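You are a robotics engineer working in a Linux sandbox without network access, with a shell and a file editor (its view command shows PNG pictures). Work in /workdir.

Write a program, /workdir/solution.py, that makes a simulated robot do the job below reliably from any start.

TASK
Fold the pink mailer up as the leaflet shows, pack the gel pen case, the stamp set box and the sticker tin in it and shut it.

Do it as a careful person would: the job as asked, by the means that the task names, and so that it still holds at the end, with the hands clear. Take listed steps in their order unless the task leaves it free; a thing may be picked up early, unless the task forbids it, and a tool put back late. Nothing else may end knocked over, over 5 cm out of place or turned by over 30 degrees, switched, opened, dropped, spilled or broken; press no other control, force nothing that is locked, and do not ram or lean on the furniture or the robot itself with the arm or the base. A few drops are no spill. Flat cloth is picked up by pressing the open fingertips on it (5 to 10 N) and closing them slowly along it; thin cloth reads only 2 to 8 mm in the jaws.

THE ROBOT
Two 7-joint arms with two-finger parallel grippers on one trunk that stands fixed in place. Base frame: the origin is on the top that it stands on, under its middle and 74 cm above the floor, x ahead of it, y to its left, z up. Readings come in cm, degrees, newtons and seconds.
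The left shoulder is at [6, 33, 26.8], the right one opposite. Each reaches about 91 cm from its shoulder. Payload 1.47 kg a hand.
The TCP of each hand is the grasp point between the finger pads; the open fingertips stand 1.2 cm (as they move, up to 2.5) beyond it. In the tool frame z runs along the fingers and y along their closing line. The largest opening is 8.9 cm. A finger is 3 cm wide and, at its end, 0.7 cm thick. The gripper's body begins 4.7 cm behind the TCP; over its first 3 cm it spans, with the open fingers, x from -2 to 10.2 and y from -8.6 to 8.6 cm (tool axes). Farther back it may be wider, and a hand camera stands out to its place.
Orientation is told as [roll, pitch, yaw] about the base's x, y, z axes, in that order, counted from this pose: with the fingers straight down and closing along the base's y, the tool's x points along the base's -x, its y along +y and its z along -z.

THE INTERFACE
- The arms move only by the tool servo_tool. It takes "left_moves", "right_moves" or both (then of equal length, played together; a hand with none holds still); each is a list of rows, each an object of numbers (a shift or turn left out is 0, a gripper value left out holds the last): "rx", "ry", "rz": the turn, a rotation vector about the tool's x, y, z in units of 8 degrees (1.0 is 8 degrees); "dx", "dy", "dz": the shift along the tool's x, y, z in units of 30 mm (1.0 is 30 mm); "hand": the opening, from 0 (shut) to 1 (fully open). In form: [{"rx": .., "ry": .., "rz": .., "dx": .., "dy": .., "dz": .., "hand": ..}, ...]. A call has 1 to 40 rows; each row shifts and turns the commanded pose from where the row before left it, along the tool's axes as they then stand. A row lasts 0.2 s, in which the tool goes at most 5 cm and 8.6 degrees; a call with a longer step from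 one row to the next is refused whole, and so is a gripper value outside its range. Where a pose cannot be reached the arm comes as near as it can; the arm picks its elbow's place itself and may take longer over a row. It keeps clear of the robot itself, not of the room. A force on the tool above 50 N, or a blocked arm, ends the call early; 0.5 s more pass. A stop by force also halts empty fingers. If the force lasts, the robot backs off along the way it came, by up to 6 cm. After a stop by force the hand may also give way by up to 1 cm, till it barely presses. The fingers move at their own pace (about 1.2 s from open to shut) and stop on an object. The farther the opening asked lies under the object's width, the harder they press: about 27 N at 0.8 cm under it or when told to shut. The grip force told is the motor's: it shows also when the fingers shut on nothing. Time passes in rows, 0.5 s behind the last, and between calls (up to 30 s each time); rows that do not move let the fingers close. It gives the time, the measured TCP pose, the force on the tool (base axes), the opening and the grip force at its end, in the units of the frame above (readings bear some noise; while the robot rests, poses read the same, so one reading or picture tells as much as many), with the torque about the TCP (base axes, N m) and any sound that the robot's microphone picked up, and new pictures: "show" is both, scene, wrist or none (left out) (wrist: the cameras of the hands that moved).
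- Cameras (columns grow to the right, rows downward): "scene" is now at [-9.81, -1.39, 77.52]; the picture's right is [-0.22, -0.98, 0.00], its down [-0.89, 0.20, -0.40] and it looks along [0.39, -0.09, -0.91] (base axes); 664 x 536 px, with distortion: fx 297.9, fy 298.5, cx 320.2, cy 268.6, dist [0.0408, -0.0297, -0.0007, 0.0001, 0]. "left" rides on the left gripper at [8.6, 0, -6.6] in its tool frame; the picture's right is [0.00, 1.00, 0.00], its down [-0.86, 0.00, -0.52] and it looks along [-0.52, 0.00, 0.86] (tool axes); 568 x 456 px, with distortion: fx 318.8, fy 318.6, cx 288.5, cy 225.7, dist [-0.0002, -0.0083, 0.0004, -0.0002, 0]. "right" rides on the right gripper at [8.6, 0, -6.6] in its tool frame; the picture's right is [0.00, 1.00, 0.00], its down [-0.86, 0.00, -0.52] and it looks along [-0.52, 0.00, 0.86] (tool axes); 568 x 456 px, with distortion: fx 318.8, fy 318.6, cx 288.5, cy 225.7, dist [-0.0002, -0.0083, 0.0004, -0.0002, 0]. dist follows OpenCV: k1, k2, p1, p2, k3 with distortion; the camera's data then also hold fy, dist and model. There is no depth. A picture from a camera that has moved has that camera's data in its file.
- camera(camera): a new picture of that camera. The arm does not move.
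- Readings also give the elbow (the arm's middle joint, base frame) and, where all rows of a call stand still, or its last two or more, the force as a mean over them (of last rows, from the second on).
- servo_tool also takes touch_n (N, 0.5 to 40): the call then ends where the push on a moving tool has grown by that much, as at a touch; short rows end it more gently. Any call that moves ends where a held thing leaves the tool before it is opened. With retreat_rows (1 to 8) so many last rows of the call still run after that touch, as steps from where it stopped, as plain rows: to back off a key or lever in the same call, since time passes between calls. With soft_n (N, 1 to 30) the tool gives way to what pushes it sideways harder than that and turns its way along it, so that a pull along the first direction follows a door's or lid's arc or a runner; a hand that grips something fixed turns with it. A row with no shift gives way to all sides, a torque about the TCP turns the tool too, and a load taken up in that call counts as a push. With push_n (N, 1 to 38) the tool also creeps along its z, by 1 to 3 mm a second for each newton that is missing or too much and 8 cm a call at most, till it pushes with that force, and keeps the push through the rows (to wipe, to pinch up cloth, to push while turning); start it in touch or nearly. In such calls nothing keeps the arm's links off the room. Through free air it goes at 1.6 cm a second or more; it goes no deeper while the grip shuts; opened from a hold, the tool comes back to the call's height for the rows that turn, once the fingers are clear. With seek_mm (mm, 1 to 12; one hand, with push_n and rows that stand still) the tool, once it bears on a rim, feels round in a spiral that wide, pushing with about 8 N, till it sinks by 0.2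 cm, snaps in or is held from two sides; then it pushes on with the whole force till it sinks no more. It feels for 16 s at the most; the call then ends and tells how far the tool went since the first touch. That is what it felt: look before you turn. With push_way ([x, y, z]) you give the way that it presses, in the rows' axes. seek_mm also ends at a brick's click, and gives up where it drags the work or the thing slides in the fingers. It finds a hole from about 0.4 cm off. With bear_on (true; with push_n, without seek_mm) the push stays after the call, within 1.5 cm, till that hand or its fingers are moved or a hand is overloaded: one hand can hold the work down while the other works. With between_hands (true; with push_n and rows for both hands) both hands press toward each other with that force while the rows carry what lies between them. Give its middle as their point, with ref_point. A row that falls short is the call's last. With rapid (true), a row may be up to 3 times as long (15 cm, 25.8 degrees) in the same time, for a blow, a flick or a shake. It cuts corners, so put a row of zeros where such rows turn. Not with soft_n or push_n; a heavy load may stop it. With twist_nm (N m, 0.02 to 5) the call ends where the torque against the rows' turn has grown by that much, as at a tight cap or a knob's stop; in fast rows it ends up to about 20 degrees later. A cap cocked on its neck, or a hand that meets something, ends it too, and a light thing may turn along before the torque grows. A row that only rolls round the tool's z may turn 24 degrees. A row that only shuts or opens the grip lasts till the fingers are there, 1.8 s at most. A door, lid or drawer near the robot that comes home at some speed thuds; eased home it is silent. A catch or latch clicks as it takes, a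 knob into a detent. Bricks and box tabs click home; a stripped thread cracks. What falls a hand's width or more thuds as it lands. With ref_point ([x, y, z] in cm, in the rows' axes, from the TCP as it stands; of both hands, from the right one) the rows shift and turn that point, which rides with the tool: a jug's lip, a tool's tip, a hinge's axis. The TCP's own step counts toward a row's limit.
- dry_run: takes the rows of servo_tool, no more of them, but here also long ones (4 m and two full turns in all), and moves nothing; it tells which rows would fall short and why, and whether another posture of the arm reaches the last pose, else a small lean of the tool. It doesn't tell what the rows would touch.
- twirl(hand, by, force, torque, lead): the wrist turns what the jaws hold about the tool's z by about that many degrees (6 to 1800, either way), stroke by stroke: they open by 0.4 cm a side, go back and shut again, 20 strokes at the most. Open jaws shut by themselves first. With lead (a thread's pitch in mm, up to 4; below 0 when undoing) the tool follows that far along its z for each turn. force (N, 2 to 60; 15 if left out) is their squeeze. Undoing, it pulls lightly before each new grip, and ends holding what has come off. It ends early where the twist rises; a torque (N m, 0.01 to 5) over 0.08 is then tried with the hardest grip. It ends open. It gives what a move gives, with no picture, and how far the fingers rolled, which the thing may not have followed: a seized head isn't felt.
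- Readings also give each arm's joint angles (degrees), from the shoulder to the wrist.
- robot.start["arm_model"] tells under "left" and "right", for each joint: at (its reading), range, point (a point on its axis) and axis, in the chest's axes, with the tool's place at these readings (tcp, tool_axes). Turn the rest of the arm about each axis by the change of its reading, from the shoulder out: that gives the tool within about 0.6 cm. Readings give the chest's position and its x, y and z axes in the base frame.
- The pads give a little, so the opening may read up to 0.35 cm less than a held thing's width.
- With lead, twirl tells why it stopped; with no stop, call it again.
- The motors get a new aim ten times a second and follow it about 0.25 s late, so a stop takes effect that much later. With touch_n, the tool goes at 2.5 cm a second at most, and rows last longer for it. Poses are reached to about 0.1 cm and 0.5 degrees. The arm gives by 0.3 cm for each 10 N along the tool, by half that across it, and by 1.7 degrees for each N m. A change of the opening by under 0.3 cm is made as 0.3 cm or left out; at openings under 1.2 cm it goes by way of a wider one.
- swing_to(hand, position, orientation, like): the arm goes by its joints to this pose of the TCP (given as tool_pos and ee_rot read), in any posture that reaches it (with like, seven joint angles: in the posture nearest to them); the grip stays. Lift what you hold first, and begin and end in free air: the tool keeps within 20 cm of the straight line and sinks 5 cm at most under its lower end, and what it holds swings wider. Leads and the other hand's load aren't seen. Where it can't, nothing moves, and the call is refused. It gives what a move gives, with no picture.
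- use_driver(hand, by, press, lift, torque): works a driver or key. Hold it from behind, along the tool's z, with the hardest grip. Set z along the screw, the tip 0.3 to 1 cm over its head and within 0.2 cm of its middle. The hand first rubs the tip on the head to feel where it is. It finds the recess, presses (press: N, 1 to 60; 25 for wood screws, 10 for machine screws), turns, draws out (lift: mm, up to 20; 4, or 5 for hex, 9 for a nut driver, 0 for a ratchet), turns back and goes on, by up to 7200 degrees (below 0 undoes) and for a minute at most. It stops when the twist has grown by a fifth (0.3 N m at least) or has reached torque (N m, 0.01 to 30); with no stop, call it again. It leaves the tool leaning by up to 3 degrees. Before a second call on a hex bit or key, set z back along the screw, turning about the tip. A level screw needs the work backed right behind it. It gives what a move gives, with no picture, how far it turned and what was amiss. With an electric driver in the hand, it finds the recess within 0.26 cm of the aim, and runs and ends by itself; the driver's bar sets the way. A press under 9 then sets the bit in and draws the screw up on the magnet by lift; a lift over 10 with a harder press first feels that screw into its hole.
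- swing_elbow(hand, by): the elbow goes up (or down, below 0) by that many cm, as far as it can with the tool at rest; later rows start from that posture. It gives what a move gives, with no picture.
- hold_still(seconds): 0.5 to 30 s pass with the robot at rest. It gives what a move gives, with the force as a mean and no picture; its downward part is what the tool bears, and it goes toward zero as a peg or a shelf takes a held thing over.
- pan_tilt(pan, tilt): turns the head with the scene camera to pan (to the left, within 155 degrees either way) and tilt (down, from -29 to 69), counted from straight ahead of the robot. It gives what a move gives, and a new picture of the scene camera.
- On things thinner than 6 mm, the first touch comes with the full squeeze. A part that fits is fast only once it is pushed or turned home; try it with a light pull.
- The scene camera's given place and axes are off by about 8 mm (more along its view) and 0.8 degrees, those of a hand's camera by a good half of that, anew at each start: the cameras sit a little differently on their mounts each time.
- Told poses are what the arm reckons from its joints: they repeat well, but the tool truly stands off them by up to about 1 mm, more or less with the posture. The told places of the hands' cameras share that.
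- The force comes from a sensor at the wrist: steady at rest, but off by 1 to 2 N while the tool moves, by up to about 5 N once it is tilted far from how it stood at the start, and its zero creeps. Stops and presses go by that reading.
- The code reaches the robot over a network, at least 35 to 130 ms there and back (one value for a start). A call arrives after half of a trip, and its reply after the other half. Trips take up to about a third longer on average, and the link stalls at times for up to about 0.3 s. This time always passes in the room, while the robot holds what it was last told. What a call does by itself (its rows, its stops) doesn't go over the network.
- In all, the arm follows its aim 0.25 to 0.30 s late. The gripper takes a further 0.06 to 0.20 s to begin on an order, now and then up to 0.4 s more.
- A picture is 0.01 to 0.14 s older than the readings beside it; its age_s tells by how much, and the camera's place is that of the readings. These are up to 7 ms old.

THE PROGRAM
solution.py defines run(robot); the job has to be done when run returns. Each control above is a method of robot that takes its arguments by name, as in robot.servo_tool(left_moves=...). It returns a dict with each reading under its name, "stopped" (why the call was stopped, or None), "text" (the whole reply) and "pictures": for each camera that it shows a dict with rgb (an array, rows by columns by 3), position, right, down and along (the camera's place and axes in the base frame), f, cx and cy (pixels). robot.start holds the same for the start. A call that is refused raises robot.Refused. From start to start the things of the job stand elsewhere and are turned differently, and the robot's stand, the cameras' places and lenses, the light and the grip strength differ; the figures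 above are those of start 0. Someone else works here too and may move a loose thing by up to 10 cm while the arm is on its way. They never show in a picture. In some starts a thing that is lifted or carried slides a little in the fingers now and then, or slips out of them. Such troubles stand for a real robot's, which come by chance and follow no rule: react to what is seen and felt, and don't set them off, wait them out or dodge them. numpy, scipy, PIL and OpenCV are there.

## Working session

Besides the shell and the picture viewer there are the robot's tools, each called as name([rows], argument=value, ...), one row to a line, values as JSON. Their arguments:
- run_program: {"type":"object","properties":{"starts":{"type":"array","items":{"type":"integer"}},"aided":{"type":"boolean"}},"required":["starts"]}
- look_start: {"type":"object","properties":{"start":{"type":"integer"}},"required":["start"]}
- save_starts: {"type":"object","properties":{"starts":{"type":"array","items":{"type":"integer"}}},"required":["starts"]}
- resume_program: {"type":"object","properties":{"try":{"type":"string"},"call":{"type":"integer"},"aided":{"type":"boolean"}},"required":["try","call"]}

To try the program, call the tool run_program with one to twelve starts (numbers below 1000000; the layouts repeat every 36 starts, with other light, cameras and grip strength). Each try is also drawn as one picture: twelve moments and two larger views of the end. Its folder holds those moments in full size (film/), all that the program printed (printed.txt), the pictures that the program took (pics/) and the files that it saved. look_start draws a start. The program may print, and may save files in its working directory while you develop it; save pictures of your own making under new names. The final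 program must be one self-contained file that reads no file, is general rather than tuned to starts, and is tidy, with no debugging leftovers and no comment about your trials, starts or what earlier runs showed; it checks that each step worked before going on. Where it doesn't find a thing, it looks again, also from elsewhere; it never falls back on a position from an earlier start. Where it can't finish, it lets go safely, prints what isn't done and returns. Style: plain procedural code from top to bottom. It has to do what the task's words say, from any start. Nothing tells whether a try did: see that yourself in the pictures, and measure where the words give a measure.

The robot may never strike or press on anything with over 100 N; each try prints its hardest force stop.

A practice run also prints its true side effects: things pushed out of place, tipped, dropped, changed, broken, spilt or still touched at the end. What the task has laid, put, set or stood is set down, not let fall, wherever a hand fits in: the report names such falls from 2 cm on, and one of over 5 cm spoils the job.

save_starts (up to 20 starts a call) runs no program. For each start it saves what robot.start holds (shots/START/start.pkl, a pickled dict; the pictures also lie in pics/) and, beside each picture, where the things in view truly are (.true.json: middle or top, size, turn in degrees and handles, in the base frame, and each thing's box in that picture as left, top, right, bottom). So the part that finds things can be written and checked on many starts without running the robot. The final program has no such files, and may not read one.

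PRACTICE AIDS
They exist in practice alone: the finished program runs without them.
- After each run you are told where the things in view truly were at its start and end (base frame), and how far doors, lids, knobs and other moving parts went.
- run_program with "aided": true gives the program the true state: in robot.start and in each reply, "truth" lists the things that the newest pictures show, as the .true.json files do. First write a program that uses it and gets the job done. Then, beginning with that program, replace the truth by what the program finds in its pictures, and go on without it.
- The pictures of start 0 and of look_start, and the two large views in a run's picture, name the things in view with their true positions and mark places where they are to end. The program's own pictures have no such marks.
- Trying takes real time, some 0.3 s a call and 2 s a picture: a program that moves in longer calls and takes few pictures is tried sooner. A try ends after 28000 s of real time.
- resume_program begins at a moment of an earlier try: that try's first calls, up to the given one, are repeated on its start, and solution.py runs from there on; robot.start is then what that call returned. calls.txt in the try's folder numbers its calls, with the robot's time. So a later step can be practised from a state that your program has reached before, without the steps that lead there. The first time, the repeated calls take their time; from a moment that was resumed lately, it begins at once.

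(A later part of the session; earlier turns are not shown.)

View /workdir/runs/120_start260391/film.png

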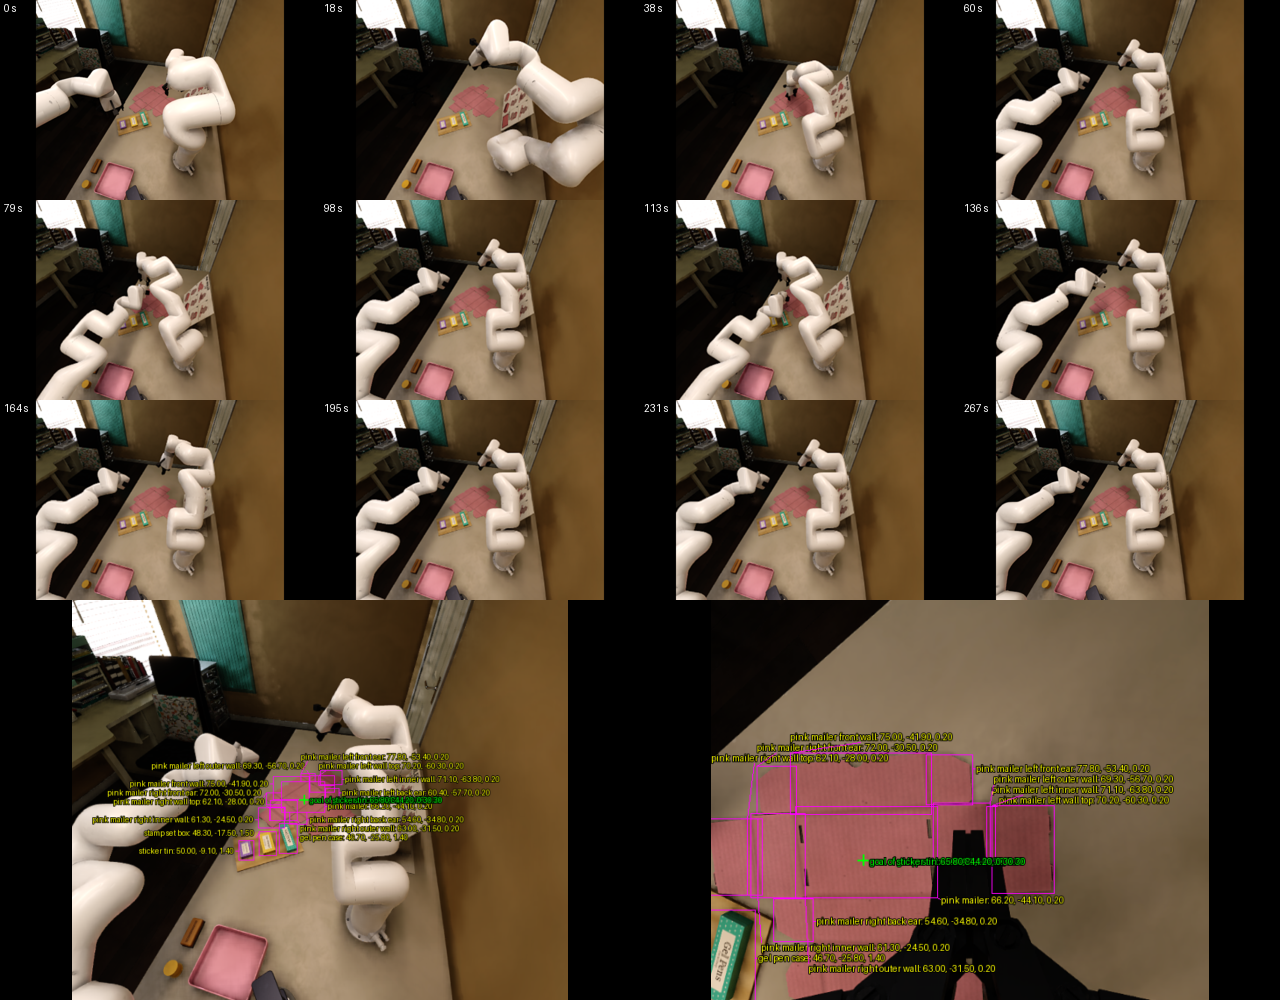

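View /workdir/runs/120_start143610/film.png

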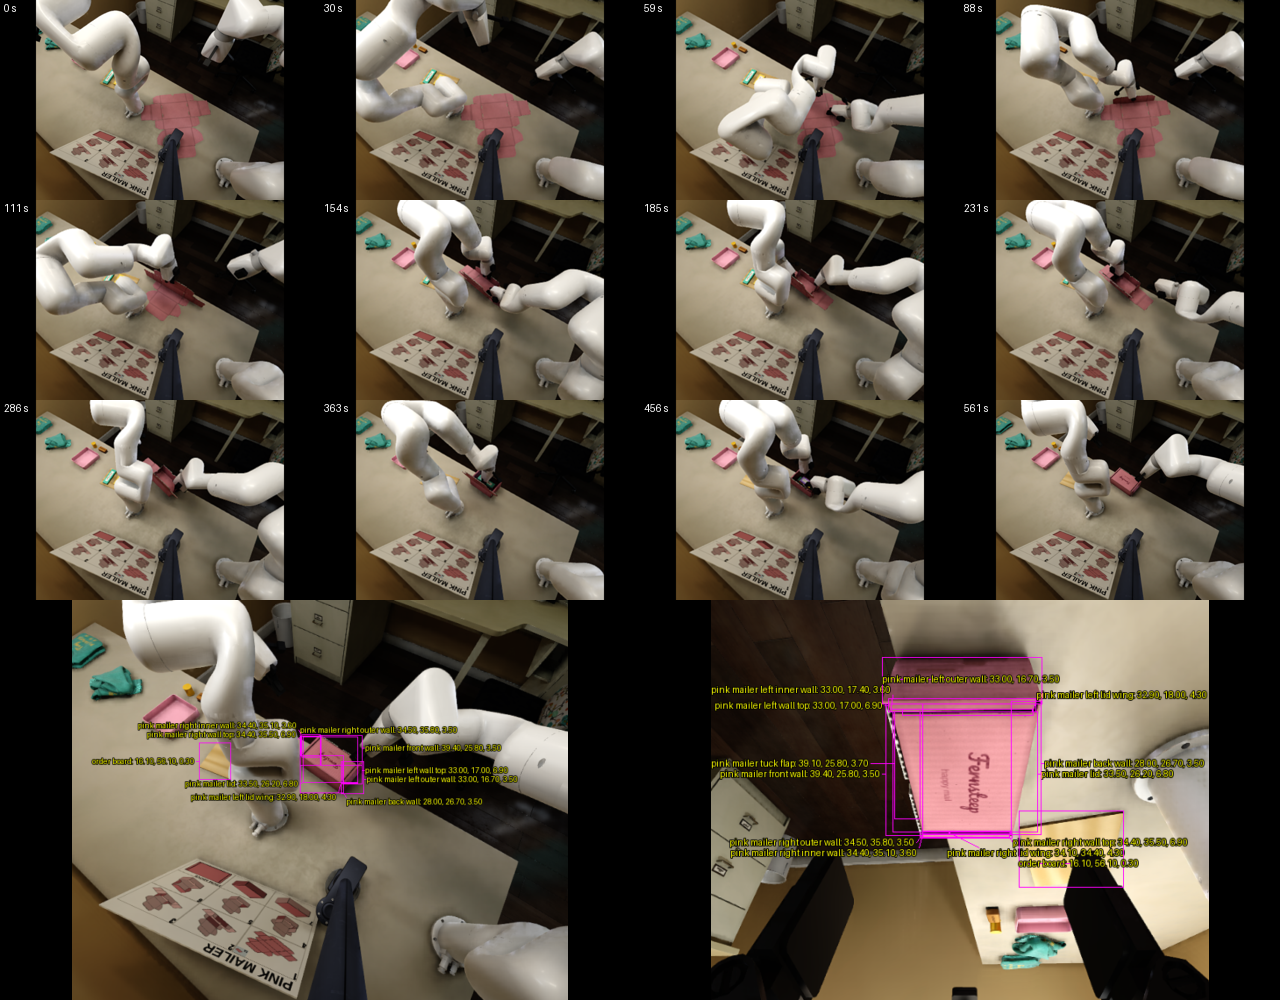

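```bash
cd /workdir; cp -r src src_bak_1520; cp solution.py old/solution_120.py; cat src/g_steps.py
```

```text
# ---------------------------------------------------------------- finding things

def in_place(hand, way):
    return placed(STATE['box'], sided(hand, way))


def follow(hand, way, step=3.0, swivel=8.0):
    way = in_place(hand, way)
    if not move(hand, way, step, swivel) and pose_gap(measured(hand), way[-1][0]) > 1.5:
        raise Trouble(f'the {hand} hand could not go its way')


def lay_down(hand, G):
    """Lowers the mailer onto the table, which it meets early if it has slid in the fingers."""
    move(hand, in_place(hand, [(G, 0.0)]), 0.5, 3.0, touch_n=14)


def go_to(hand, way, height=0.0):
    """Brings a hand through free air to a waypoint by the mailer."""
    if not travel(hand, eased(hand, in_place(hand, way)[0]), height):
        raise Trouble(f'the {hand} hand could not get to its place')


def raised(waypoint, height):
    return shift(z=height) @ waypoint[0], waypoint[1]


def survey():
    """Looks over the table from above until the blank and the things to pack are found."""
    move_hands({hand: [(aim(hand)[0], 0.0)] for hand in HANDS})
    pictures, fits = [], {name: (0.0, None) for name in ITEMS}
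    for x, y, z, lean, enough in ((38, 36, 45, 15, 2.0), (46, 36, 45, 38, 0.42), (36, 20, 32, 15, 0.42), (30, 58, 45, 15, 0.38), (52, 20, 45, 30, 0.3)):
        for hand in HANDS:
            waypoint = sided(hand, [fingers_at([x, y, z], tool_axes(Z * cos(lean) - X * sin(lean), X))])[0]
            if len(pictures) < 2 and swing(hand, waypoint) or travel(hand, waypoint):
                pictures.append(take_picture(hand))
                for name in ITEMS:
                    fits[name] = max(fits[name], find_item(pictures[-1], name, MAP_CORNER, MAP_SIZE, 0.4), key=lambda fit: fit[0])
        note('survey', [round(float(fit), 2) for fit, _ in fits.values()])
        B = find_blank(pictures) if all(fit > enough for fit, _ in fits.values()) else None
        if B is not None:
            STATE['items'] = {name: I for name, (_, I) in fits.items()}
            STATE['box'] = fit_mailer(pictures, B, {})[0]
            map_room(pictures[:4], STATE['box'])
            return
    raise Trouble('the blank or one of the things to pack is not to be seen')


def look(hand, loose=(), picture=None):
    """Updates the mailer's pose and its loose creases from a hand's camera. Tells whether it was seen well."""
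    picture = picture or take_picture(hand)
    B, folds, rough = STATE['box'], STATE['folds'], not STATE['mount'][hand].any()
    fits = [fit_mailer([picture], B, folds, loose, rough)]
    if fits[0][3] < 0.75:
        guesses = [(B, dict(folds, **{name: folds.get(name, 0) + change})) for name in loose[:1] for change in (-45, -30, -15, 15, 30)]
        fits += [fit_mailer([picture], *guess, loose, rough) for guess in guesses + [(search_mailer(picture, B, folds), folds)]]
    B, folds, _, share = max(fits, key=lambda fit: fit[3] + 0.1 * (fit is fits[0]))
    STATE['share'] = share  # dev
    seen = share > (0.5 if pose_gap(B, STATE['box']) < 3 else 0.6)
    if seen:
        STATE['box'], STATE['folds'] = B, folds
    return seen


def look_flat(hand, picture=None):
    """Looks at the blank, whose front wall may have kept a bend."""
    return look(hand, tuple(STATE['folds']), picture)


def sticks_out(picture, angles):
    """Whether a picture shows pink where the mailer would reach with some creases at these angles, but should not.
    Parts of the picture with other things behind them do not count."""
    wanted, other = (silhouette(picture, STATE['box'], dict(STATE['folds'], **changes)) for changes in ({}, angles))
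    for z in (0, 2, 4):
        for pixel in project(picture, plane(MAP_CORNER, MAP_SIZE, 1.0, z)[STATE['room']['tall'] < 1]):
            cv2.circle(wanted, tuple(int(c) for c in pixel), 5, 1, -1)
    region = (other > 0) & (cv2.dilate(wanted, np.ones((11, 11))) == 0) & (picture['free'] > 0)
    note('  sticks out', region.sum(), np.sum(picture['pink'][region] > 0.2))
    return np.sum(picture['pink'][region] > 0.2) > 0.35 * max(region.sum(), 200)


def within_reach(hand, views):
    """Those views of the mailer that an arm can reach, in the base frame."""
    views = [eased(hand, view) for view in in_place(hand, views)]
    return [view for view in views if leeway(hand, np.eye(4)[None], [view])[0] > -1]


def check(hand, loose=()):
    """Looks at the mailer from the side, and from above if that shows too little."""
    for view in within_reach(hand, LOOKOUTS):
        if travel(hand, view):
            untwist(hand)
            if look(hand, loose):
                return
    raise Trouble('the mailer is not to be seen as it should be')


def calibrate(lead):
    """Views the flat blank from two sides with each camera, to learn where it lies and how the cameras sit."""
    for _ in range(3):
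        pictures, poses = [], []
        for hand in (lead, OTHER[lead]):
            for view in within_reach(hand, LOOKOUTS)[:1]:
                travel(hand, view)
        for hand in (lead, OTHER[lead]):
            for view in within_reach(hand, OVERLOOKS)[:1] + within_reach(hand, LOOKOUTS)[:1]:
                if travel(hand, view):
                    untwist(hand)
                    picture = take_picture(hand)
                    if look_flat(hand, picture):
                        pictures.append(picture)
                        poses.append(STATE['box'])
        if len(poses) > 1 and max(pose_gap(B, poses[-1]) for B in poses) < 2.5:
            B, _, mounts, share = fit_mailer(pictures, STATE['box'], STATE['folds'], calibrate=True)
            note('calibrated', len(pictures), round(share, 2), {h: m.round(1) for h, m in mounts.items()})
            if share > 0.7:
                STATE['box'], STATE['mount'] = B, mounts
                return
    raise Trouble('the blank is not to be seen well enough')


# ---------------------------------------------------------------- folding the tray

def set_folds(**angles):
    STATE['folds'].update({name.replace('_', ' '): angle for name, angle in angles.items()})


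def feel_down(hand, push, depth, step):
    """Lowers a hand step by step, by a depth at most, until it bears on something with this force."""
    zero = force(hand)[2]
    for _ in range(int(depth / step)):
        nudge(hand, -step * Z)
        if force(hand)[2] - zero > push:
            return


def drag(limit):
    """Where the flat blank lies so near or so far that the arms' unease is over a limit, drags it by its floor for as long
    as that helps. Gives the hand that is to lead."""
    last = np.inf
    for _ in range(6):
        before = STATE['box']
        cost, lead = min((starting_unease(hand, before[None])[0], hand) for hand in HANDS)
        hand, spot = max(((hand, spot) for hand in HANDS for spot in ON_FLOOR), key=lambda choice: dragging_leeway(*choice))
        path = plan_drag(hand, spot)[:7] if limit < cost < last else []
        note('lead', lead, round(cost), [np.round([*B[:2, 3], yaw_of(B)]) for B in [STATE['box']] + path[-1:]], STATE.get('planned'))
        if len(path) < 2:
            break
        park(OTHER[hand])
        go_to(hand, [raised(spot, 20)])
        if look_flat(hand) and pose_gap(before, STATE['box']) < 3:
            follow(hand, [raised(spot, 0.6)])
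            press_down(hand, 11)
            G = inverse(before) @ aim(hand)[0]
            move(hand, [(B @ G, spot[1]) for B in path], 1.5)
            nudge(hand, 20 * Z)
            STATE['box'], limit, last = path[len(path) * 2 // 3], 3, cost
        if not look_flat(hand):
            check(hand, tuple(STATE['folds']))
    return lead


def push_edge(hand, steps):
    """Pushes a finger towards the front wall's edge, by steps (inward, down). Tells whether it has met the edge."""
    zero = force(hand)
    for inward, down in steps:
        nudge(hand, STATE['box'][:3, :3] @ [-inward, 0, -down], 0.2)
    note('  edge force', round((force(hand) - zero) @ STATE['box'][:3, 0], 1), measured(hand)[2, 3].round(2))
    return (force(hand) - zero) @ STATE['box'][:3, 0] > 4


def lift_front(hand, y):
    """Raises the front wall by friction on its edge, gets a finger under it and pinches it. Tells whether it is held."""
    follow(hand, [pad(13.0, y, 1.0, 3), pad(12.9, y, 0.25, 3)])
    zero = torque(hand)
    feel_down(hand, 2.5, 0.5, 0.12)
    touching, met = aim(hand), False
    # Where the front finger has come down beyond the table's edge, the rear one touches first.
    # The front one then goes in level with the table's top, and lower only if the wall hangs lower.
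    if (torque(hand) - zero) @ STATE['box'][:3, 1] > 0.04:
        note('  on table', False)
        nudge(hand, (lag(hand) + 0.2) * Z)
        met = push_edge(hand, ((1.0, 0), (0.35, 0)))
        if not met:
            move(hand, [raised(touching, 0.5), touching], 0.4)
    if not met:
        push_edge(hand, ((1.0, 0.25), (0.35, 0.1)))
    arc = [pad(HALF_DEPTH + WALL * cos(a) - 0.9, y, (WALL - 0.5) * sin(a) - 0.25, 3) for a in (4, 10, 20, 30, 42)]
    for way, step in ((arc, 0.5), ([pad(13.5, y, 4, 3)] + lifting_way(y)[:-2], 3.0), (lifting_way(y)[-2:], 0.5)):
        if not move(hand, in_place(hand, way), step):
            return False
    return 0.15 < grip(hand, 0) < 0.6


def raise_front(lead, attempt):
    """One hand pins the floor while the other raises the front wall. Later attempts pin it in other ways."""
    helper, before = OTHER[lead], STATE['box']
    costs = lifting_unease(lead, before[None])[:, 0]
    good = [k for k in np.argsort(costs) if costs[k] < costs.min() + 10]
    spot, y = lifting_choices()[good[attempt // 2 % len(good)]]
    note('  pin', good[attempt // 2 % len(good)], len(good), costs.min().round(), y)
    go_to(lead, [pad(13.4, y + 4, 13, 3)])
    untwist(lead)
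    go_to(helper, [raised(spot, 8)])
    if look_flat(lead) and pose_gap(before, STATE['box']) < 2:
        pinned = move(helper, in_place(helper, [raised(spot, 0.4)]), 2.0) and press_down(helper, 33, 0.035)
        held = pinned and look_flat(lead) and lift_front(lead, y)
        nudge(helper, 11 * Z)
        if held:
            set_folds(front=LIFTED)
            STATE['pinch'] = min(y + 5, 4)
            return True
        grip(lead, FULL)
        nudge(lead, 9 * Z)
        set_folds(front=15)
    go_to(helper, LOOKOUT)
    check(lead, tuple(STATE['folds']))
    return False


def holding(hand, least=0.15):
    if opening(hand) < least:
        raise Trouble(f'the mailer has slipped from the {hand} hand')


def slide(lead, lying):
    """Slides the mailer by its front wall to a good place for the next stage; the other hand goes along above it.
    A side wall that is to pass over the items' board is tilted up meanwhile."""
    helper = OTHER[lead]
    path = plan_slide(lead, lying)
    note('plan', lying[-1], len(path), [np.round([*B[:2, 3], yaw_of(B)]) for B in path[-1:]], STATE['planned'])
    if path:
        go_to(helper, LOOKOUT)
        G, points = inverse(STATE['box']) @ aim(lead)[0], lying_points(lying)
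        over = points[room('low', carried(np.array(path), points)).min(0) < 0.5]
        side = np.sign(over[:, 1].sum()) * (lying == WALLED)
        tilt = shift(z=0.4 * abs(side)) @ about([0, -side * HALF_WIDTH, 0], X, 3.5 * side)
        note('  tilt', side)
        poses = [B @ tilt for B in [STATE['box']] + path] + path[-1:] if side else path
        move_hands({lead: [(B @ G, 0.0) for B in poses], helper: [eased(helper, placed(B, sided(helper, LOOKOUT))[0]) for B in poses]}, 2.2, 6.0)
        STATE['box'] = measured(lead) @ inverse(G)
        STATE['box'] = flat_pose(*STATE['box'][:2, 3], yaw_of(STATE['box']))
        holding(lead)
    return bool(path)


def own_grip(hand):
    """The pose that a hand holds in the mailer's frame, as the left hand's."""
    return sided(hand, [(inverse(STATE['box']) @ aim(hand)[0], 0.0)])[0][0]


def pin_back(hand):
    """Pins the back wall in the first way that the arm can reach. Gives that waypoint."""
    for k in np.argsort(tipping_unease(OTHER[hand], STATE['box'][None])[:, 0]):
        spot = tipping_choices()[k]
        way = in_place(hand, [raised(spot, height) for height in (12, 3, 0.4)])
        note('  pin back', k)
        if travel(hand, eased(hand, way[0])) and move(hand, way[1:]) and press_down(hand, 15):
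            return spot
        nudge(hand, max(14 - measured(hand)[2, 3], 0) * Z)
        go_to(hand, LOOKOUT)
    raise Trouble('the back wall could not be pinned')


def tip_floor(lead):
    """Tips the floor over the pinned back wall, so far that the crease keeps most of a right angle, and lays it down again."""
    helper, G, zero = OTHER[lead], own_grip(lead), force(lead)[2]
    spot = pin_back(helper)
    follow(lead, [(tipped(a) @ G, 0.0) for a in np.linspace(0, 105, 12)[1:]])
    # Once the helper has gone, only the pressure on the floor keeps the back wall from sliding.
    sunk = 0.0
    while sunk < 0.7 and force(lead)[2] - zero < 11:
        sunk += 0.12
        nudge(lead, -0.12 * Z)
    move(helper, in_place(helper, retreat(spot)))
    clear = travel(helper, eased(helper, in_place(helper, pokes([(4, 21, 24)], 25))[0]))
    for angles in ((110, 115), (120, 125), (130, 134, 138)):
        note('  tip', angles[0], round(sunk, 2), force(lead).round())
        way = in_place(lead, [(shift(z=-sunk * (138 - a) / 33) @ tipped(a) @ G, 0.0) for a in angles])
        if not (clear and move(lead, way)) or force(lead)[2] - zero > 30:
            break
    else:
        wait(10)
    follow(lead, [(tipped(a) @ G, 0.0) for a in np.linspace(angles[0], 8, 13)[1:]])
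    lay_down(lead, G)
    # The pressure may have pushed the wall deeper into the fingers, which leaves the floor's front edge in the air.
    if force(lead)[2] - zero < 3 and room('table', apply(STATE['box'], [HALF_DEPTH, 0, 0])) > -2.5:
        feel_down(lead, 4, 1.5, 0.25)
        nudge(lead, (lag(lead) + 0.05) * Z)
    note('  seated', round(own_grip(lead)[2, 3] - G[2, 3], 2), force(lead).round())


def raise_back(lead):
    helper = OTHER[lead]
    follow(lead, [(about([HALF_DEPTH, 0, CARD / 2], Y, STATE['folds']['front'] - 90) @ own_grip(lead), 0.0)], 1.0, 4.0)
    set_folds(front=90)
    check(helper)
    for _ in range(3):
        tip_floor(lead)
        set_folds(back=66)
        holding(lead)
        check(helper, ('back',))
        if STATE['folds']['back'] > 57:
            return
    raise Trouble('the back wall does not stay up')


def fold_ears(hand):
    """Folds the two ears on one side in, far enough to spring back to a right angle."""
    if hand + ' back ear' in STATE['folds']:
        return
    back = STATE['folds']['back']
    for way in (TO_FRONT_EAR + ear_way(1, 90, 3), TO_BACK_EAR + ear_way(-1, min(back + 3, 90), np.interp(back, [68, 86], [1.5, 1.8]))):
        follow(hand, way)
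        holding(OTHER[hand])
        wait(3)
    follow(hand, FROM_BACK_EAR)
    set_folds(**{hand + ' front ear': 92, hand + ' back ear': 92})


def check_back(hand):
    check(hand, ('back', 'lid') if 'lid' in STATE['folds'] else ('back',))
< truncated lines 324-508 >
...check(lead, ('lid',))
    roll_side(lead)


def fold_tray():
    """Folds the blank into an open tray. Gives the hand that has led."""
    for attempt in range(6):
        lead = drag(3 if attempt else 12)
        calibrate(lead)
        if raise_front(lead, attempt):
            break
    else:
        raise Trouble('the front wall could not be raised')
    for attempt in range(5):
        try:
            if attempt:
                take_anew(lead)
            fold_walls(lead)
            break
        except Trouble as why:
            note('TROUBLE anew', why)
            if attempt == 4:
                raise
    set_folds(front=89, back=89)
    check(lead, ('lid',))
    let_go(OTHER[lead])
    STATE['pinch'] = 4.0
    if plan_slide(lead, FORMED):
        take_front(lead, 4)
        slide(lead, FORMED)
        let_go(lead)
        check(OTHER[lead], ('lid',))
    return lead


# ---------------------------------------------------------------- packing

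OVER_RIM, OVER_LID = 10.0, 29.0


def lid_gap(way, load):
    """How far a hand keeps from the lid on a way, with a load of this length in its fingers."""
    points = rim_points(STATE['box'], STATE['folds'])[:, 0]
    points = points[points[:, 2] > RIM + 1]
    gaps = []
    for T, width in way:
        balls = np.vstack([hand_balls(width), [(x * max(load / 2 - 1.5, 0), 0, 1.5, 2.8 * bool(load)) for x in (-1, 0, 1)]])
        gaps.append(np.min(np.linalg.norm(apply(T, balls[:, :3])[:, None] - points, axis=-1) - balls[:, 3:]))
    return min(gaps)


def cross(hand, waypoint, load=0.0):
    """Takes a hand to a waypoint, by the side of the mailer or else over its lid."""
    here, B = aim(hand), STATE['box']
    ends = apply(inverse(B), [here[0][:3, 3], waypoint[0][:3, 3]])
    inner = np.argmin(np.linalg.norm(ends[:, :2], axis=1))
    T, width = (here, waypoint)[inner]
    asides = [[eased(hand, (B @ shift(x, y * np.sign(ends[1 - inner, 1])) @ inverse(B) @ T, width))] for x, y in ((1, 20), (3, 27))]
    for stops in [[]] + asides:
        way = sum((round_shoulder(hand, a, b) for a, b in zip([here] + stops, stops + [waypoint])), [])
        rows = split_into_rows({hand: way}, 2.0, 10.0)[hand]
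        clear = lid_gap(rows, load) > min(3.0, lid_gap([here, waypoint], load) - 0.5)
        if clear and stretch(hand, np.array([T for T, _ in rows])).min() > UPRIGHT_SHORTEST:
            note('  cross low', len(stops), round(lid_gap(rows, load), 1))
            if move(hand, way, 3.5, 8.4, carrying=bool(load)) or STATE['reply']['stopped']:
                return not STATE['reply']['stopped']
            break
    note('  cross high')
    return travel(hand, waypoint, OVER_LID, 3.5, bool(load))


def park(hand):
    """Puts a hand out to its side, where it leaves the table to the other one."""
    waypoint = sided(hand, [fingers_at([38, 66, 32], tool_axes(Z, X))])[0]
    if pose_gap(aim(hand)[0], waypoint[0]) > 1 and not travel(hand, waypoint, OVER_LID):
        raise Trouble(f'the {hand} hand could not get out of the way')


def spot_item(picture, name, reach=14.0):
    """Updates an item's pose from a picture, if it shows near its last place. Gives how far off it was, or None."""
    last = STATE['items'][name]
    margin, base = reach + 9, last[2, 3]
    fit, I = find_item(picture, name, last[:2, 3] - margin, (2 * margin,) * 2, 0.3, base)
    if fit > 0.3:
        fit, I = find_item(picture, name, I[:2, 3] - 10, (20, 20), 0.1, base, yaw_of(I) + np.arange(-6, 7))
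    STATE['fit'] = fit  # dev
    if fit < 0.45:
        note('  item not seen', round(fit, 2))
        return None
    STATE['items'][name] = I = I @ flat_pose(0, 0, 180 * (last[:3, 0] @ I[:3, 0] < 0))
    check_item(name, I, pose_gap(last, I))  # dev
    return pose_gap(last, I)


def rate_grasps(name, level):
    """For each hand and each grasp on an item, the room that the arm has, there and in the tray."""
    I, target, rooms = STATE['items'][name], STATE['box'] @ flat_pose(0, 0, 90, level), {}
    by_lid = [np.inf if inside(name) else lid_gap([(shift(z=z) @ I @ G @ shift(z=-2), 7.0) for z in (0, 6, 13)], 0) for G in GRASPS]
    for hand in HANDS:
        taking = np.minimum(grasp_leeway(hand, I[None])[:, 0], 2 * np.array(by_lid))
        putting = grasp_leeway(hand, np.array([target, target @ flat_pose(0, 0, 180)])).max(1)
        rooms.update({(hand, k): min(a, b) + 0.01 * (a + b) - 0.6 * (k // 2) for k, (a, b) in enumerate(zip(taking, putting))})
    return rooms


def free_spot(name, wide, wanted):
    """How far along an item from the wanted place the open fingers miss the other items; and the side away from those."""
    length, width, _ = ITEMS[name][0]
    spots = np.array(sorted(np.linspace(-1, 1, 121) * (length / 2 + 0.7), key=lambda spot: abs(spot - wanted)))
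    fingers = [(x, s * y, 0) for x in np.linspace(-1.5, 1.5, 7) for y in (width / 2, wide / 2 + 0.7) for s in (1, -1)]
    gaps, away = np.full(len(spots), 0.35), 0.0
    for other, I in STATE['items'].items():
        if other != name and not inside(other):
            T = inverse(I) @ STATE['items'][name]
            gap = (np.abs(apply(T, spots[:, None, None] * X + fingers)[..., :2]) - np.array(ITEMS[other][0][:2]) / 2).max(2).min(1)
            away = -np.sign(inverse(T)[1, 3]) if gap[0] < gaps[0] else away
            gaps = np.minimum(gaps, gap)
    return spots[np.argmax(gaps)] - wanted, away


def spot_items(hand, name):
    """Updates the poses of an item and of those that lie near it. Gives how far off its own was, or None."""
    picture = take_picture(hand)
    for other, I in list(STATE['items'].items()):
        if other != name and not inside(other) and np.linalg.norm((I - STATE['items'][name])[:2, 3]) < 20:
            spot_item(picture, other)
    return spot_item(picture, name)


def pick(hand, name, G):
    """Looks at an item on the way down to it, grips it and lifts it. Gives the hand's pose in its frame, or None.
    An item that lies against another is only drawn aside by its end."""
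    width = ITEMS[name][0][1]
    wide, along = width + (1.0 if inside(name) else 2.2), 0.0

    def over(height, gap=wide):
        T = STATE['items'][name] @ shift(along) @ G
        return eased(hand, fingers_at(T[:3, 3] + height * Z, T[:3, :3], gap))

    if not cross(hand, over(13)):
        return None
    off = spot_items(hand, name)
    if off is None:
        seek_item(hand, name)
    if off is None or off > 4 or not move(hand, [over(4)]):
        return None
    off = spot_items(hand, name)
    along, away = free_spot(name, wide, G[0, 3])
    note('  free spot', round(along, 1), away)
    if off is not None and off < 3 and move(hand, [over(3), over(2)]):
        # In the tray, the hand gets all the way down past the walls only as it closes.
        if move(hand, [over(0.6 * inside(name))], 1.0) and lag(hand) < 0.5:
            move(hand, [over(lag(hand) + 0.1 if lag(hand) > 0.1 else 0.1 * inside(name), width)], 0.5)
            if abs(grip(hand, 0) - width) < 0.45:
                held = inverse(STATE['items'][name]) @ aim(hand)[0]
                if abs(along) > 1.5:
                    nudge(hand, 2.2 * away * STATE['items'][name][:3, 1] + 0.1 * Z, 0.6)
                    STATE['items'][name] = STATE['items'][name] @ shift(y=2.2 * away)
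                elif nudge(hand, (OVER_RIM - STATE['items'][name][2, 3]) * Z, 2.0, carrying=True):
                    return held
    note('  pick failed', force(hand).round())
    grip(hand, wide)
    nudge(hand, 10 * Z)
    return None


def seek_item(hand, name):
    """Looks for an item from higher up, round its last place and then over the whole table."""
    last = STATE['items'][name]
    for x, y in (last[:2, 3], (34, 25 * SIDE[hand]), (40, 0), (25, 55 * SIDE[hand])):
        if travel(hand, eased(hand, fingers_at([x + 5, y, 36], tool_axes(Z, X))), OVER_LID):
            fit, I = find_item(take_picture(hand), name, MAP_CORNER, MAP_SIZE, 0.4, 0.0)
            if fit > 0.36:
                STATE['items'][name] = I
                return
    raise Trouble(f'the {name} is not to be seen')


def inside(name):
    x, y, _ = apply(inverse(STATE['box']), STATE['items'][name][:3, 3])
    return abs(x) < HALF_DEPTH - 1.5 and abs(y) < HALF_WIDTH - 3


def packed(name):
    """Whether an item lies in the tray, clear of where the lid's wings and its tuck flap will go."""
    x, y, _ = np.abs(apply(inverse(STATE['box']) @ STATE['items'][name], [(*p, 0) for p in oblong(*ITEMS[name][0][:2])])).T
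    return x.max() < 4.4 and y.max() < 7.2


def put(hand, name, held, level):
    """Carries an item to the tray, sets it down and looks at the two. The deeper the hand goes, the farther it keeps from the lid."""
    length, width, _ = ITEMS[name][0]

    def over(height, aside=0.0):
        return eased(hand, (shift(z=height) @ there @ held @ shift(aside), aim(hand)[1]))

    for _ in range(3):
        places = [STATE['box'] @ flat_pose(1.2 - 0.3 * level, 0, yaw, level) for yaw in (90, -90)]
        there = max(places, key=lambda F: leeway(hand, F[None], [(held, 0)])[0])
        down = cross(hand, over(OVER_RIM - level), length + 2 * abs(held[0, 3])) and move(hand, [over(2.5)], 2.0, carrying=True, touch_n=12)
        down = down and move(hand, [over(0.25)], 1.0, carrying=True)
        note('  put', down, opening(hand), force(hand).round())
        if down or opening(hand) < width - 0.6 or 'left the tool' in (STATE['reply']['stopped'] or ''):
            break
        nudge(hand, (OVER_LID - measured(hand)[2, 3]) * Z, carrying=True)
        look(hand, ('lid',))
    else:
        raise Trouble(f'the {name} does not go into the tray')
    STATE['items'][name] = flat_pose(*(measured(hand) @ inverse(held))[:2, 3], yaw_of(there), level * down)
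    grip(hand, width + 0.8)
    nudge(hand, max(12 - measured(hand)[2, 3], 3) * Z)
    cross(hand, over(19, 3))
    picture = take_picture(hand)
    if not look(hand, (), picture):
        check(hand, ('lid',))
    if spot_item(picture, name) is None:
        seek_item(hand, name)
    note('  in box', np.round([*(inverse(STATE['box']) @ STATE['items'][name])[:2, 3], yaw_of(inverse(STATE['box']) @ STATE['items'][name]) % 180], 1))


def pack_item(name, level):
    """Picks an item and puts it into the tray until it lies there well. A grasp that fails loses favour."""
    failed = []
    for _ in range(8):
        before = STATE['items'][name]
        rooms = rate_grasps(name, level)
        hand, k = max(rooms, key=lambda choice: rooms[choice] - 1.5 * failed.count(choice))
        note('  with', hand, k, round(rooms[hand, k], 1))
        park(OTHER[hand])
        untwist(hand)
        held = pick(hand, name, GRASPS[k])
        if held is not None:
            put(hand, name, held, level)
        elif pose_gap(before, STATE['items'][name]) < 2:
            failed.append((hand, k))
            park(hand)
        if packed(name):
            return
    raise Trouble(f'the {name} could not be packed')


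def pack():
    level = CARD
    for name in ITEMS:
        pack_item(name, level)
        level += ITEMS[name][0][2]


# ---------------------------------------------------------------- shutting

def fold_wing(hand):
    for _ in range(3):
        check(hand, ('lid',))
        sweep, out = wing_way(STATE['folds']['lid'])
        follow(hand, sweep)
        wait(4)
        follow(hand, out + pokes([(0, 21, 17)], 42) + WING_VIEW)
        set_folds(**{hand + ' wing': 97})
        if not sticks_out(take_picture(hand), {hand + ' wing': 25}):
            return
    raise Trouble(f'the {hand} wing of the lid does not stay folded')


def hold_by_rim(hand, push):
    untwist(hand)
    go_to(hand, [on_rim(13, 12)])
    grip(hand, FULL)
    follow(hand, [on_rim(9.1, 9), on_rim(9.1, 7.7)])
    if not press_down(hand, push):
        raise Trouble('the tray could not be held down')


def pressing(hand):
    return force(hand)[2] > 9


def tuck_flap(hand):
    """Pushes the lid down, bends its flap and leads that behind the front wall. Tells whether the tray has stayed in place."""
    start = STATE['folds']['lid']
    follow(hand, behind_lid(start))
    follow(hand, edges([lid_spot(a, 9.5) for a in (*np.arange(start, 80, 15), 80, 89)], 6, 1, 0), 2.0)
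    wait(6)
    follow(hand, edges([lid_spot(84, 9.5)], 6, 1, 0) + edges([(8.9, 8.0)]) + TUCK_BEND[:-2], 1.0)
    if pressing(OTHER[hand]):
        follow(hand, TUCK_BEND[-2:], 1.0)
        wait(2)
    follow(hand, TUCK_ROUND, 2.0)
    if pressing(OTHER[hand]):
        follow(hand, TUCK_IN, 1.0)
        follow(hand, edges([(7, 8), (7, 14)]))
    return pressing(OTHER[hand])


def press_lid(hand):
    """Presses the lid home and tells whether it stays there."""
    follow(hand, edges([(4, 15)], 2, 1, 0))
    follow(hand, LID_HOME, 1.0)
    wait(6)
    nudge(hand, 8 * Z)
    set_folds(lid=90, tuck=90)
    follow(hand, LID_VIEW)
    picture = take_picture(hand)
    return look(hand, (), picture) and not any(sticks_out(picture, angles) for angles in ({'lid': 55, 'tuck': 50}, {'lid': 74}))


def shut(lead):
    helper = OTHER[lead]
    for hand in HANDS:
        go_to(hand, LOOKOUT, 24)
    check(lead, ('lid',))
    take_front(lead, 2)
    fold_wing(helper)
    hold_by_rim(helper, 26)
    let_go(lead)
    fold_wing(lead)
    loose = ('lid',)
    for _ in range(4):
        follow(helper, [on_rim(9.6, 9), on_rim(13, 12)])
        check(lead, loose)
        hold_by_rim(helper, 33)
        try:
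            if (STATE['folds'].get('tuck', 0) > 80 or tuck_flap(lead)) and press_lid(lead):
                return
        except Trouble:
            note('TROUBLE caught')
            nudge(lead, 8 * Z)
        set_folds(lid=55, tuck=40)
        loose = ('tuck', 'lid')
    raise Trouble('the lid does not stay shut')


def stand_clear():
    """Sets down what a hand still carries, lets go and raises both hands."""
    for hand in HANDS:
        take_measured_aim(hand)
        if aim(hand)[1] == 0 and opening(hand) > 3:
            nudge(hand, -measured(hand)[2, 3] * Z, 1.0, touch_n=6)
        if aim(hand)[1] == 0 and opening(hand) > 0.15:
            grip(hand, min(opening(hand) + 2.5, FULL))
    for hand in HANDS:
        nudge(hand, max(24 - measured(hand)[2, 3], 0) * Z)


def begin(robot):
    STATE.update(robot=robot, reply=robot.start, clicks=0, folds={}, items={}, pinch=4.0,
                 mount={hand: np.zeros(6) for hand in HANDS}, room={'table': np.zeros(MAP_SIZE)})
    STATE['aim'] = {hand: (measured(hand), opening(hand)) for hand in HANDS}
    load_arms(robot.start)


def run(robot):
    begin(robot)
    to_do = ['folding the mailer', 'packing it', 'shutting it']
    try:
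        survey()
        lead = fold_tray()
        to_do.pop(0)
        pack()
        to_do.pop(0)
        shut(lead)
        print('Done: the mailer is folded, packed and shut.')
    except (Trouble, robot.Refused) as why:
        note('TROUBLE', why)
        print(f'Not done: {", ".join(to_do)}; {why}.')
    stand_clear()
```

```bash
cd /workdir; cat src/f_plan.py; cat dev/q31.py; cat dev/rp.py
```

```text
# ---------------------------------------------------------------- choosing where to work

COLUMNS = np.array([(6.0, 33.0, 6.3), (6.0, -33.0, 6.3), (-7.0, 0.0, 5.5)])
COARSE_HAND = np.array([(0, 0, 1.2, 1.6), (0, 3, -6.5, 3.2), (0, -3, -6.5, 3.2), (8.8, 0, -6.8, 3.0), (0, 0, -13, 5.5), (0, 0, -25, 5.2)])
STEPS = np.array([1.5, 1.5, 6.0])
# For each stage: the panels that lie flat, and how far forward the floor needs the table under it.
FLAT, WALLED, FORMED = ('floor', 'outer', 'inner', 'back', 'wing', 'tuck'), ('floor', 'outer', 'inner'), ('floor',)
BORNE = {FLAT: 0.0, WALLED: 3.5, FORMED: 4.5}


def inside_table(dark):
    """How far each spot is inside the table's edges. They are square to each other, and the dark floor shows beyond them."""
    cells = plane(MAP_CORNER, MAP_SIZE, 1.0, 0.0)[..., :2]

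    def edge(angle, floor):
        out = cells @ [cos(angle), sin(angle)]
        steps = np.correlate(np.histogram(out[floor], np.arange(0.5, 120))[0], np.repeat([-1, 1], 4))
        return steps.max(), np.argmax(steps) + 4.0 - out

    longest = max(range(360), key=lambda angle: edge(angle, dark)[0])
    inside = np.full(dark.shape, 100.0)
    for angle in longest + np.arange(0, 360, 90):
        step, gap = edge(angle, dark & (inside > 1))
        if step > 50:
            inside = np.minimum(inside, gap)
    return inside


def map_room(pictures, B):
    """Notes how far each spot of the table is from its edge and from the low and the tall things on it."""
    seen, pink, dark, table = (layer > 0.5 for layer in map_layers(pictures))
    cells = plane(MAP_CORNER, MAP_SIZE, 1.0, 0.0)
    blank = np.zeros(seen.shape, np.uint8)
    for corners in BLANK_OUTLINES:
        cv2.fillPoly(blank, [np.round(apply(B, [(*p, 0) for p in corners])[:, 1::-1] - MAP_CORNER[::-1]).astype(np.int32)], 1)
    STATE['room'] = {'table': inside_table(dark & (cells[..., 0] > -5))}
    things = (STATE['room']['table'] > 1) & seen & ~table & ~dark & ~ndimage.binary_dilation(blank, iterations=3)
    things = ndimage.binary_opening(things, np.ones((2, 2)))
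    low = np.min([np.linalg.norm(cells - I[:3, 3], axis=-1) for I in STATE['items'].values()], 0) < 12
    for name, mask in (('low', things & low), ('tall', things & ~low)):
        mask[0, 0] = True
        mask = ndimage.binary_fill_holes(ndimage.binary_closing(mask, iterations=2) | mask)
        STATE['room'][name] = ndimage.distance_transform_edt(~mask) - ndimage.distance_transform_edt(mask)


def room(name, points):
    cells = (points[..., :2] - MAP_CORNER).reshape(-1, 2).T
    return ndimage.map_coordinates(STATE['room'][name], cells, order=1, mode='nearest').reshape(points.shape[:-1])


def column_gap(points):
    return np.min([np.hypot(points[..., 0] - x, points[..., 1] - y) - radius for x, y, radius in COLUMNS], 0)


def leeway(hand, frames, way, shortest=SHORTEST):
    """For each frame, the least room (cm) that the arm has along a way: to its limits, the robot and the things around."""
    least = np.full(len(frames), np.inf)
    radii = COARSE_HAND[:, 3]
    for T, _ in way:
        poses = frames @ T
        length, balls = stretch(hand, poses), carried(poses, COARSE_HAND[:, :3])
        gaps = [column_gap(balls) - radii - 3] + [np.hypot(np.maximum(room(name, balls), 0), np.maximum(balls[..., 2] - top, 0)) - radii + 1.5
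                                                   for name, top in (('low', 1.5), ('tall', 8))]
        apart = np.min(np.linalg.norm((balls - shoulder(OTHER[hand]))[..., :2], axis=-1) - 9.7 - 1.6 * radii, 1)
        least = np.min([least, apart, LONGEST + 1 - length, length - shortest, (174 - np.abs(wrist_roll(hand, poses))) / 5, *np.min(gaps, 2)], 0)
    return least


def worry(gap, wanted=3.0):
    return np.maximum(wanted - gap, 0) ** 2 + 25 * np.maximum(-gap, 0)


def unease(hand, frames, way, shortest=SHORTEST):
    return worry(leeway(hand, frames, sided(hand, way), shortest))


def lying_points(names):
    """Points round the edges of those panels whose names hold one of these words."""
    numbers = [number for number, name in enumerate(PANELS) if any(word in name for word in names)]
    return RIM_POINTS[np.isin(RIM_PANEL, numbers), 0][::6]


def item_gap(points):
    return np.min([np.linalg.norm(np.maximum(np.abs(apply(inverse(I), points)[..., :2]) - np.array(ITEMS[name][0][:2]) / 2, 0), axis=-1)
                   for name, I in STATE['items'].items()], 0)


def crowding(frames, names):
    """How badly these panels, lying flat, would run into things, or the floor over the table's edge.
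    For a toll, the side walls alone may lie over the rim of the items' board."""
    points = carried(frames, lying_points(names))
    corners = carried(frames, [(x, y, 0) for x in (-HALF_DEPTH, BORNE[names]) for y in (-HALF_WIDTH, HALF_WIDTH)])
    low, tall = room('low', points).min(1), room('tall', points).min(1)
    cost = worry(np.minimum(low, tall) - 0.5, 2.0)
    if names == WALLED:
        cost = np.minimum(cost, 6 + worry(np.min([low + 4.5, item_gap(points).min(1), tall], 0) - 0.5, 2.0))
    return 2 * cost + worry(room('table', corners).min(1), 2.0)


def lifting_choices():
    """Props on the floor for the helping hand, each with the place, nearly in line, where the leading hand pushes on the front edge."""
    return [(prop([-2.9, y, CARD], turn(Z, back) @ leaning(lean)), 3.5 - y)
            for lean in (35, 48) for y in (4.5, 8.0, 1.0) for back in (30, 5, 55)]


def tipping_choices():
    """Props on the back wall for the helping hand, well to the side of the leading hand."""
    return [prop([-10.5, max(y, 8 - STATE['pinch']), CARD], turn(Z, back) @ leaning(lean, -Y))
            for lean, back, y in ((40, 45, 5), (48, 30, 6), (48, 12, 7.5))]


def lifting_unease(lead, frames):
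    leading = {y: unease(lead, frames, [pad(13, y, 0, 3), lifting_way(y)[0], *lifting_way(y)[-3::2]], UPRIGHT_SHORTEST) for y in (2.5, -1.0, -4.5)}
    return np.array([unease(OTHER[lead], frames, [spot]) + leading[y] + 0.2 * k for k, (spot, y) in enumerate(lifting_choices())])


def tipping_unease(lead, frames):
    way = [(tipped(angle) @ front_pinch(STATE['pinch'])[0], 0) for angle in (0, 90, 138)]
    swept = column_gap(carried(frames, lying_points(('tuck', 'wing', 'back ear', 'inner')))).min(1)
    return (np.array([unease(OTHER[lead], frames, [spot] + retreat(spot)[1:]) + k for k, spot in enumerate(tipping_choices())])
            + unease(lead, frames, way, UPRIGHT_SHORTEST) + worry(swept - 0.5, 2.0))


def walls_unease(lead, frames):
    both = ear_way(1, 90, 3)[::6] + TO_BACK_EAR[-1:] + ear_way(-1, 80, 1.5)[::6] + [UNDER_SIDE[1], SIDE_UP[-1], SIDE_OVER[-1]]
    return (unease(lead, frames, both + RIGHTING_BACK[:2] + [front_pinch(STATE['pinch'])])
            + unease(OTHER[lead], frames, both + [front_pinch(), bending_way()[-1]]))


def grasp_leeway(hand, frames):
    """For each grasp and each frame of an item, the room that the arm has, less a toll for the less plain grasps."""
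    return np.array([leeway(hand, frames, [(shift(z=z) @ G @ shift(z=-2), 0) for z in (3, 12)]) - 0.7 * (k // 2) for k, G in enumerate(GRASPS)])


def lid_leeway(frames, I):
    """For each grasp on an item and each frame of the mailer, the room between the hand and the tray with its open lid."""
    balls = np.vstack([apply(I @ G @ shift(z=-2), COARSE_HAND[:, :3]) for G in GRASPS])
    x, y, _ = np.einsum('nji,nkj->ikn', frames[:, :3, :3], balls - frames[:, None, :3, 3])
    gaps = np.hypot(np.maximum(np.abs(x + 3) - 8.5, 0), np.maximum(np.abs(y) - 14.2, 0))
    return (gaps.reshape(len(GRASPS), -1, len(frames)) - COARSE_HAND[:, 3:]).min(1)


def closing_unease(lead, frames):
    wing = [wing_way(-20)[0][k] for k in (1, 2, -1)]
    total = unease(lead, frames, wing + [front_pinch(2), *behind_lid(-20), TUCK_BEND[2], LID_HOME[-1]])
    total += unease(OTHER[lead], frames, wing + [on_rim(9.1, RIM)])
    putting = {hand: grasp_leeway(hand, frames @ flat_pose(0, 0, 90)).reshape(-1, 2, len(frames)).max(1) for hand in HANDS}
    for I in STATE['items'].values():
        by_lid = lid_leeway(frames, I) - 0.5
        taking = {hand: np.minimum(grasp_leeway(hand, I[None]), by_lid).reshape(-1, 2, len(frames)).max(1) for hand in HANDS}
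        total += worry(np.max([np.minimum(taking[hand], putting[hand]) for hand in HANDS], (0, 1))) / 2
    return total


def grid_round(B, turns=17):
    """Poses of the mailer round its present one."""
    offsets = np.stack(np.meshgrid(*[np.arange(-n, n + 1) for n in (16, 32, turns)], indexing='ij'), -1)
    spots = offsets * STEPS + [B[0, 3], B[1, 3], yaw_of(B)]
    frames = np.tile(np.eye(4), (spots.size // 3, 1, 1))
    frames[:, :2, 3] = spots.reshape(-1, 3)[:, :2]
    frames[:, :3, :3] = Rotation.from_euler('z', spots.reshape(-1, 3)[:, 2:], degrees=True).as_matrix()
    return spots, frames


def cheapest_path(spots, toll, cost):
    """The poses from the grid's middle to where the cost, with the tolls on the way there, is least."""
    toll, cost = toll.reshape(spots.shape[:3]), cost.reshape(spots.shape[:3])
    start = tuple(np.array(toll.shape) // 2)
    strides = 0.1 * np.linalg.norm(np.indices((3, 3, 3)) - 1, axis=0)
    total = np.full(toll.shape, 1e9)
    total[start] = 0.0
    for _ in range(60):
        total = np.minimum(total, ndimage.grey_erosion(total, structure=-strides, mode='nearest') + toll)
    cell = np.unravel_index(np.argmin(total + cost + 2 * (total > 0)), total.shape)
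    STATE['planned'] = round(total[cell], 1), round(cost[cell], 1)  # dev
    path = [spots[cell]]
    padded = np.pad(total, 1, constant_values=1e9)
    while cell != start:
        near = padded[tuple(slice(c, c + 3) for c in cell)] + strides
        near[1, 1, 1] = 1e9
        cell = tuple(np.array(cell) + np.unravel_index(np.argmin(near), near.shape) - 1)
        path.append(spots[cell])
    path = np.array(path[::-1])
    path[1:-1] = (path[:-2] + path[1:-1] + path[2:]) / 3
    return [flat_pose(*spot) for spot in path[1:]]


def stage_unease(lead, frames, lying):
    """The unease of the next stage, with an eye on the later ones."""
    cost = closing_unease(lead, frames)
    if lying != FORMED:
        cost = 0.2 * np.minimum(cost, 30) + walls_unease(lead, frames)
    if lying == FLAT:
        cost = 0.2 * np.minimum(cost, 30) + tipping_unease(lead, frames).min(0)
    return cost


def plan_slide(lead, lying):
    """Where to slide the mailer by its front wall for the next stage."""
    spots, frames = grid_round(STATE['box'])
    crowded = crowding(frames, lying)
    toll = 0.05 * (crowded + unease(lead, frames, [front_pinch(STATE['pinch'], angle=LIFTED if lying == FLAT else 90)], UPRIGHT_SHORTEST))
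    cost = np.full(len(frames), 1e4)
    cost[toll < 4] = stage_unease(lead, frames[toll < 4], lying)
    x, y, yaw = spots.reshape(-1, 3).T
    askew = (yaw / 25) ** 2 + (np.maximum(33 - x, 0) / 5) ** 2 + (np.maximum(np.abs(y) - 30, 0) / 12) ** 2
    return cheapest_path(spots, toll, cost + crowded + askew)


def starting_unease(lead, frames):
    return lifting_unease(lead, frames).min(0) + unease(OTHER[lead], frames, LOOKOUT) / 8 + 6 * (SIDE[lead] * frames[:, 1, 3] < 0)


def dragging_leeway(hand, spot):
    """The room that an arm has with its fingertips on a spot of the floor; more than is needed hardly counts."""
    gap = leeway(hand, STATE['box'][None], sided(hand, [spot]))[0]
    return min(gap, 4) + 0.01 * gap - 0.3 * (spot is not ON_FLOOR[0])


def plan_drag(hand, spot):
    """Where to drag the flat blank so that both hands get at it. Dragging does not turn it."""
    spots, frames = grid_round(STATE['box'], 0)
    crowded = crowding(frames, FLAT)
    cost = np.min([starting_unease(lead, frames) for lead in HANDS], 0)
    return cheapest_path(spots, 0.1 * (crowded + unease(hand, frames, [spot])), cost + crowded)
# planned places per layout, from the real survey maps
from rp import *
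from tape import tape
R=pickle.load(open('/tmp/rooms_new.pkl','rb')); st0=pickle.load(open('../shots/0/start.pkl','rb')); load_arms(st0)
by={}
for st in R: by[st%36]=st
for l in (map(int,sys.argv[1:]) if sys.argv[1:] else sorted(by)):
    room_,B,items=R[by[l]]; STATE.update(room=room_,items=items,pinch=4.0)
    if l==11: B=flat_pose(27,-22,-51); STATE['pinch']=0.5
    if l==30: B=flat_pose(21,-49,-35); STATE['pinch']=0.5
    cost,lead=min((starting_unease(h,B[None])[0],h) for h in HANDS)
    if cost<12: STATE['pinch']=min(lifting_choices()[lifting_unease(lead,B[None])[:,0].argmin()][1]+5,4)
    out=f'{l:2d} {f(B)} {lead[0]}{cost:3.0f} p{STATE["pinch"]}'
    for lying,fn in ((FLAT,lambda F:tipping_unease(lead,F).min(0)),(FLAT,lambda F:tipping_unease(lead,F).min(0)),(WALLED,lambda F:walls_unease(lead,F)),(FORMED,lambda F:closing_unease(lead,F))):
        if lying==FORMED: STATE['pinch']=4.0
        STATE['box']=B; path=plan_slide(lead,lying); B=path[-1] if path else B
        out+=f" |{f(B)} u{fn(B[None])[0]:2.0f} c{crowding(B[None],lying)[0]:2.0f}" if path else f' |stay u{fn(B[None])[0]:2.0f}'
    print(out,flush=True)
# replays a run's survey through the present source
from off import *
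import pickle
def _unpack(out):
    if isinstance(out, dict) and out.get('pictures'):
        return dict(out, pictures={k: dict(p, rgb=cv2.imdecode(np.frombuffer(p['rgb'], np.uint8), 1)) for k, p in out['pictures'].items()})
    return out
class Fake:
    class Refused(Exception): pass
    def __init__(s,run):
        s.f=open(glob.glob(f'/workdir/runs/{run}*/tape.pkl')[0],'rb'); s.start=_unpack(pickle.load(s.f)[1])
    def __getattr__(s,n):
        def g(**k):
            m,out=pickle.load(s.f); assert m==n,(m,n)
            if isinstance(out,str): raise s.Refused(out)
            return _unpack(out)
        return g
def surveyed(run):
    import os
    c=f'/tmp/sv_{run}.pkl'
    if os.path.exists(c): STATE.update(pickle.load(open(c,'rb'))); return STATE['box']
    begin(Fake(run)); survey(); pickle.dump({k:v for k,v in STATE.items() if k!='robot'},open(c,'wb')); return STATE['box']
f=lambda B:f'({B[0,3]:3.0f} {B[1,3]:3.0f} {yaw_of(B):3.0f})'
def draw(frames,names=FLAT,path='/workdir/v/a.png'):
    r=STATE['room']; im=np.full(r['table'].shape+(3,),200,np.uint8); im[r['table']<0]=40; im[r['low']<0]=(60,160,220); im[r['tall']<0]=(200,80,80)
    im=cv2.resize(im,None,fx=5,fy=5,interpolation=0)
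    px=lambda p:np.round((np.asarray(p)[...,:2]-MAP_CORNER)*5).astype(np.int32)
    sw=im.shape[0]==MAP_SIZE[0]*5
    q=(lambda p:px(p)[...,::-1]) if sw else px
    for x,y,rr in COLUMNS: cv2.circle(im,tuple(map(int,q([x,y]))),int(rr*5),(0,0,0),2)
    for B,nm in frames:
        for n,P in PANELS.items():
            if any(w in n for w in nm): cv2.polylines(im,[np.ascontiguousarray(q(apply(B,[(*p,0) for p in P[3]])))],True,(0,0,255),1)
    cv2.imwrite(path,im[::-1,::-1] if sw else im.transpose(1,0,2)[::-1,::-1])
```

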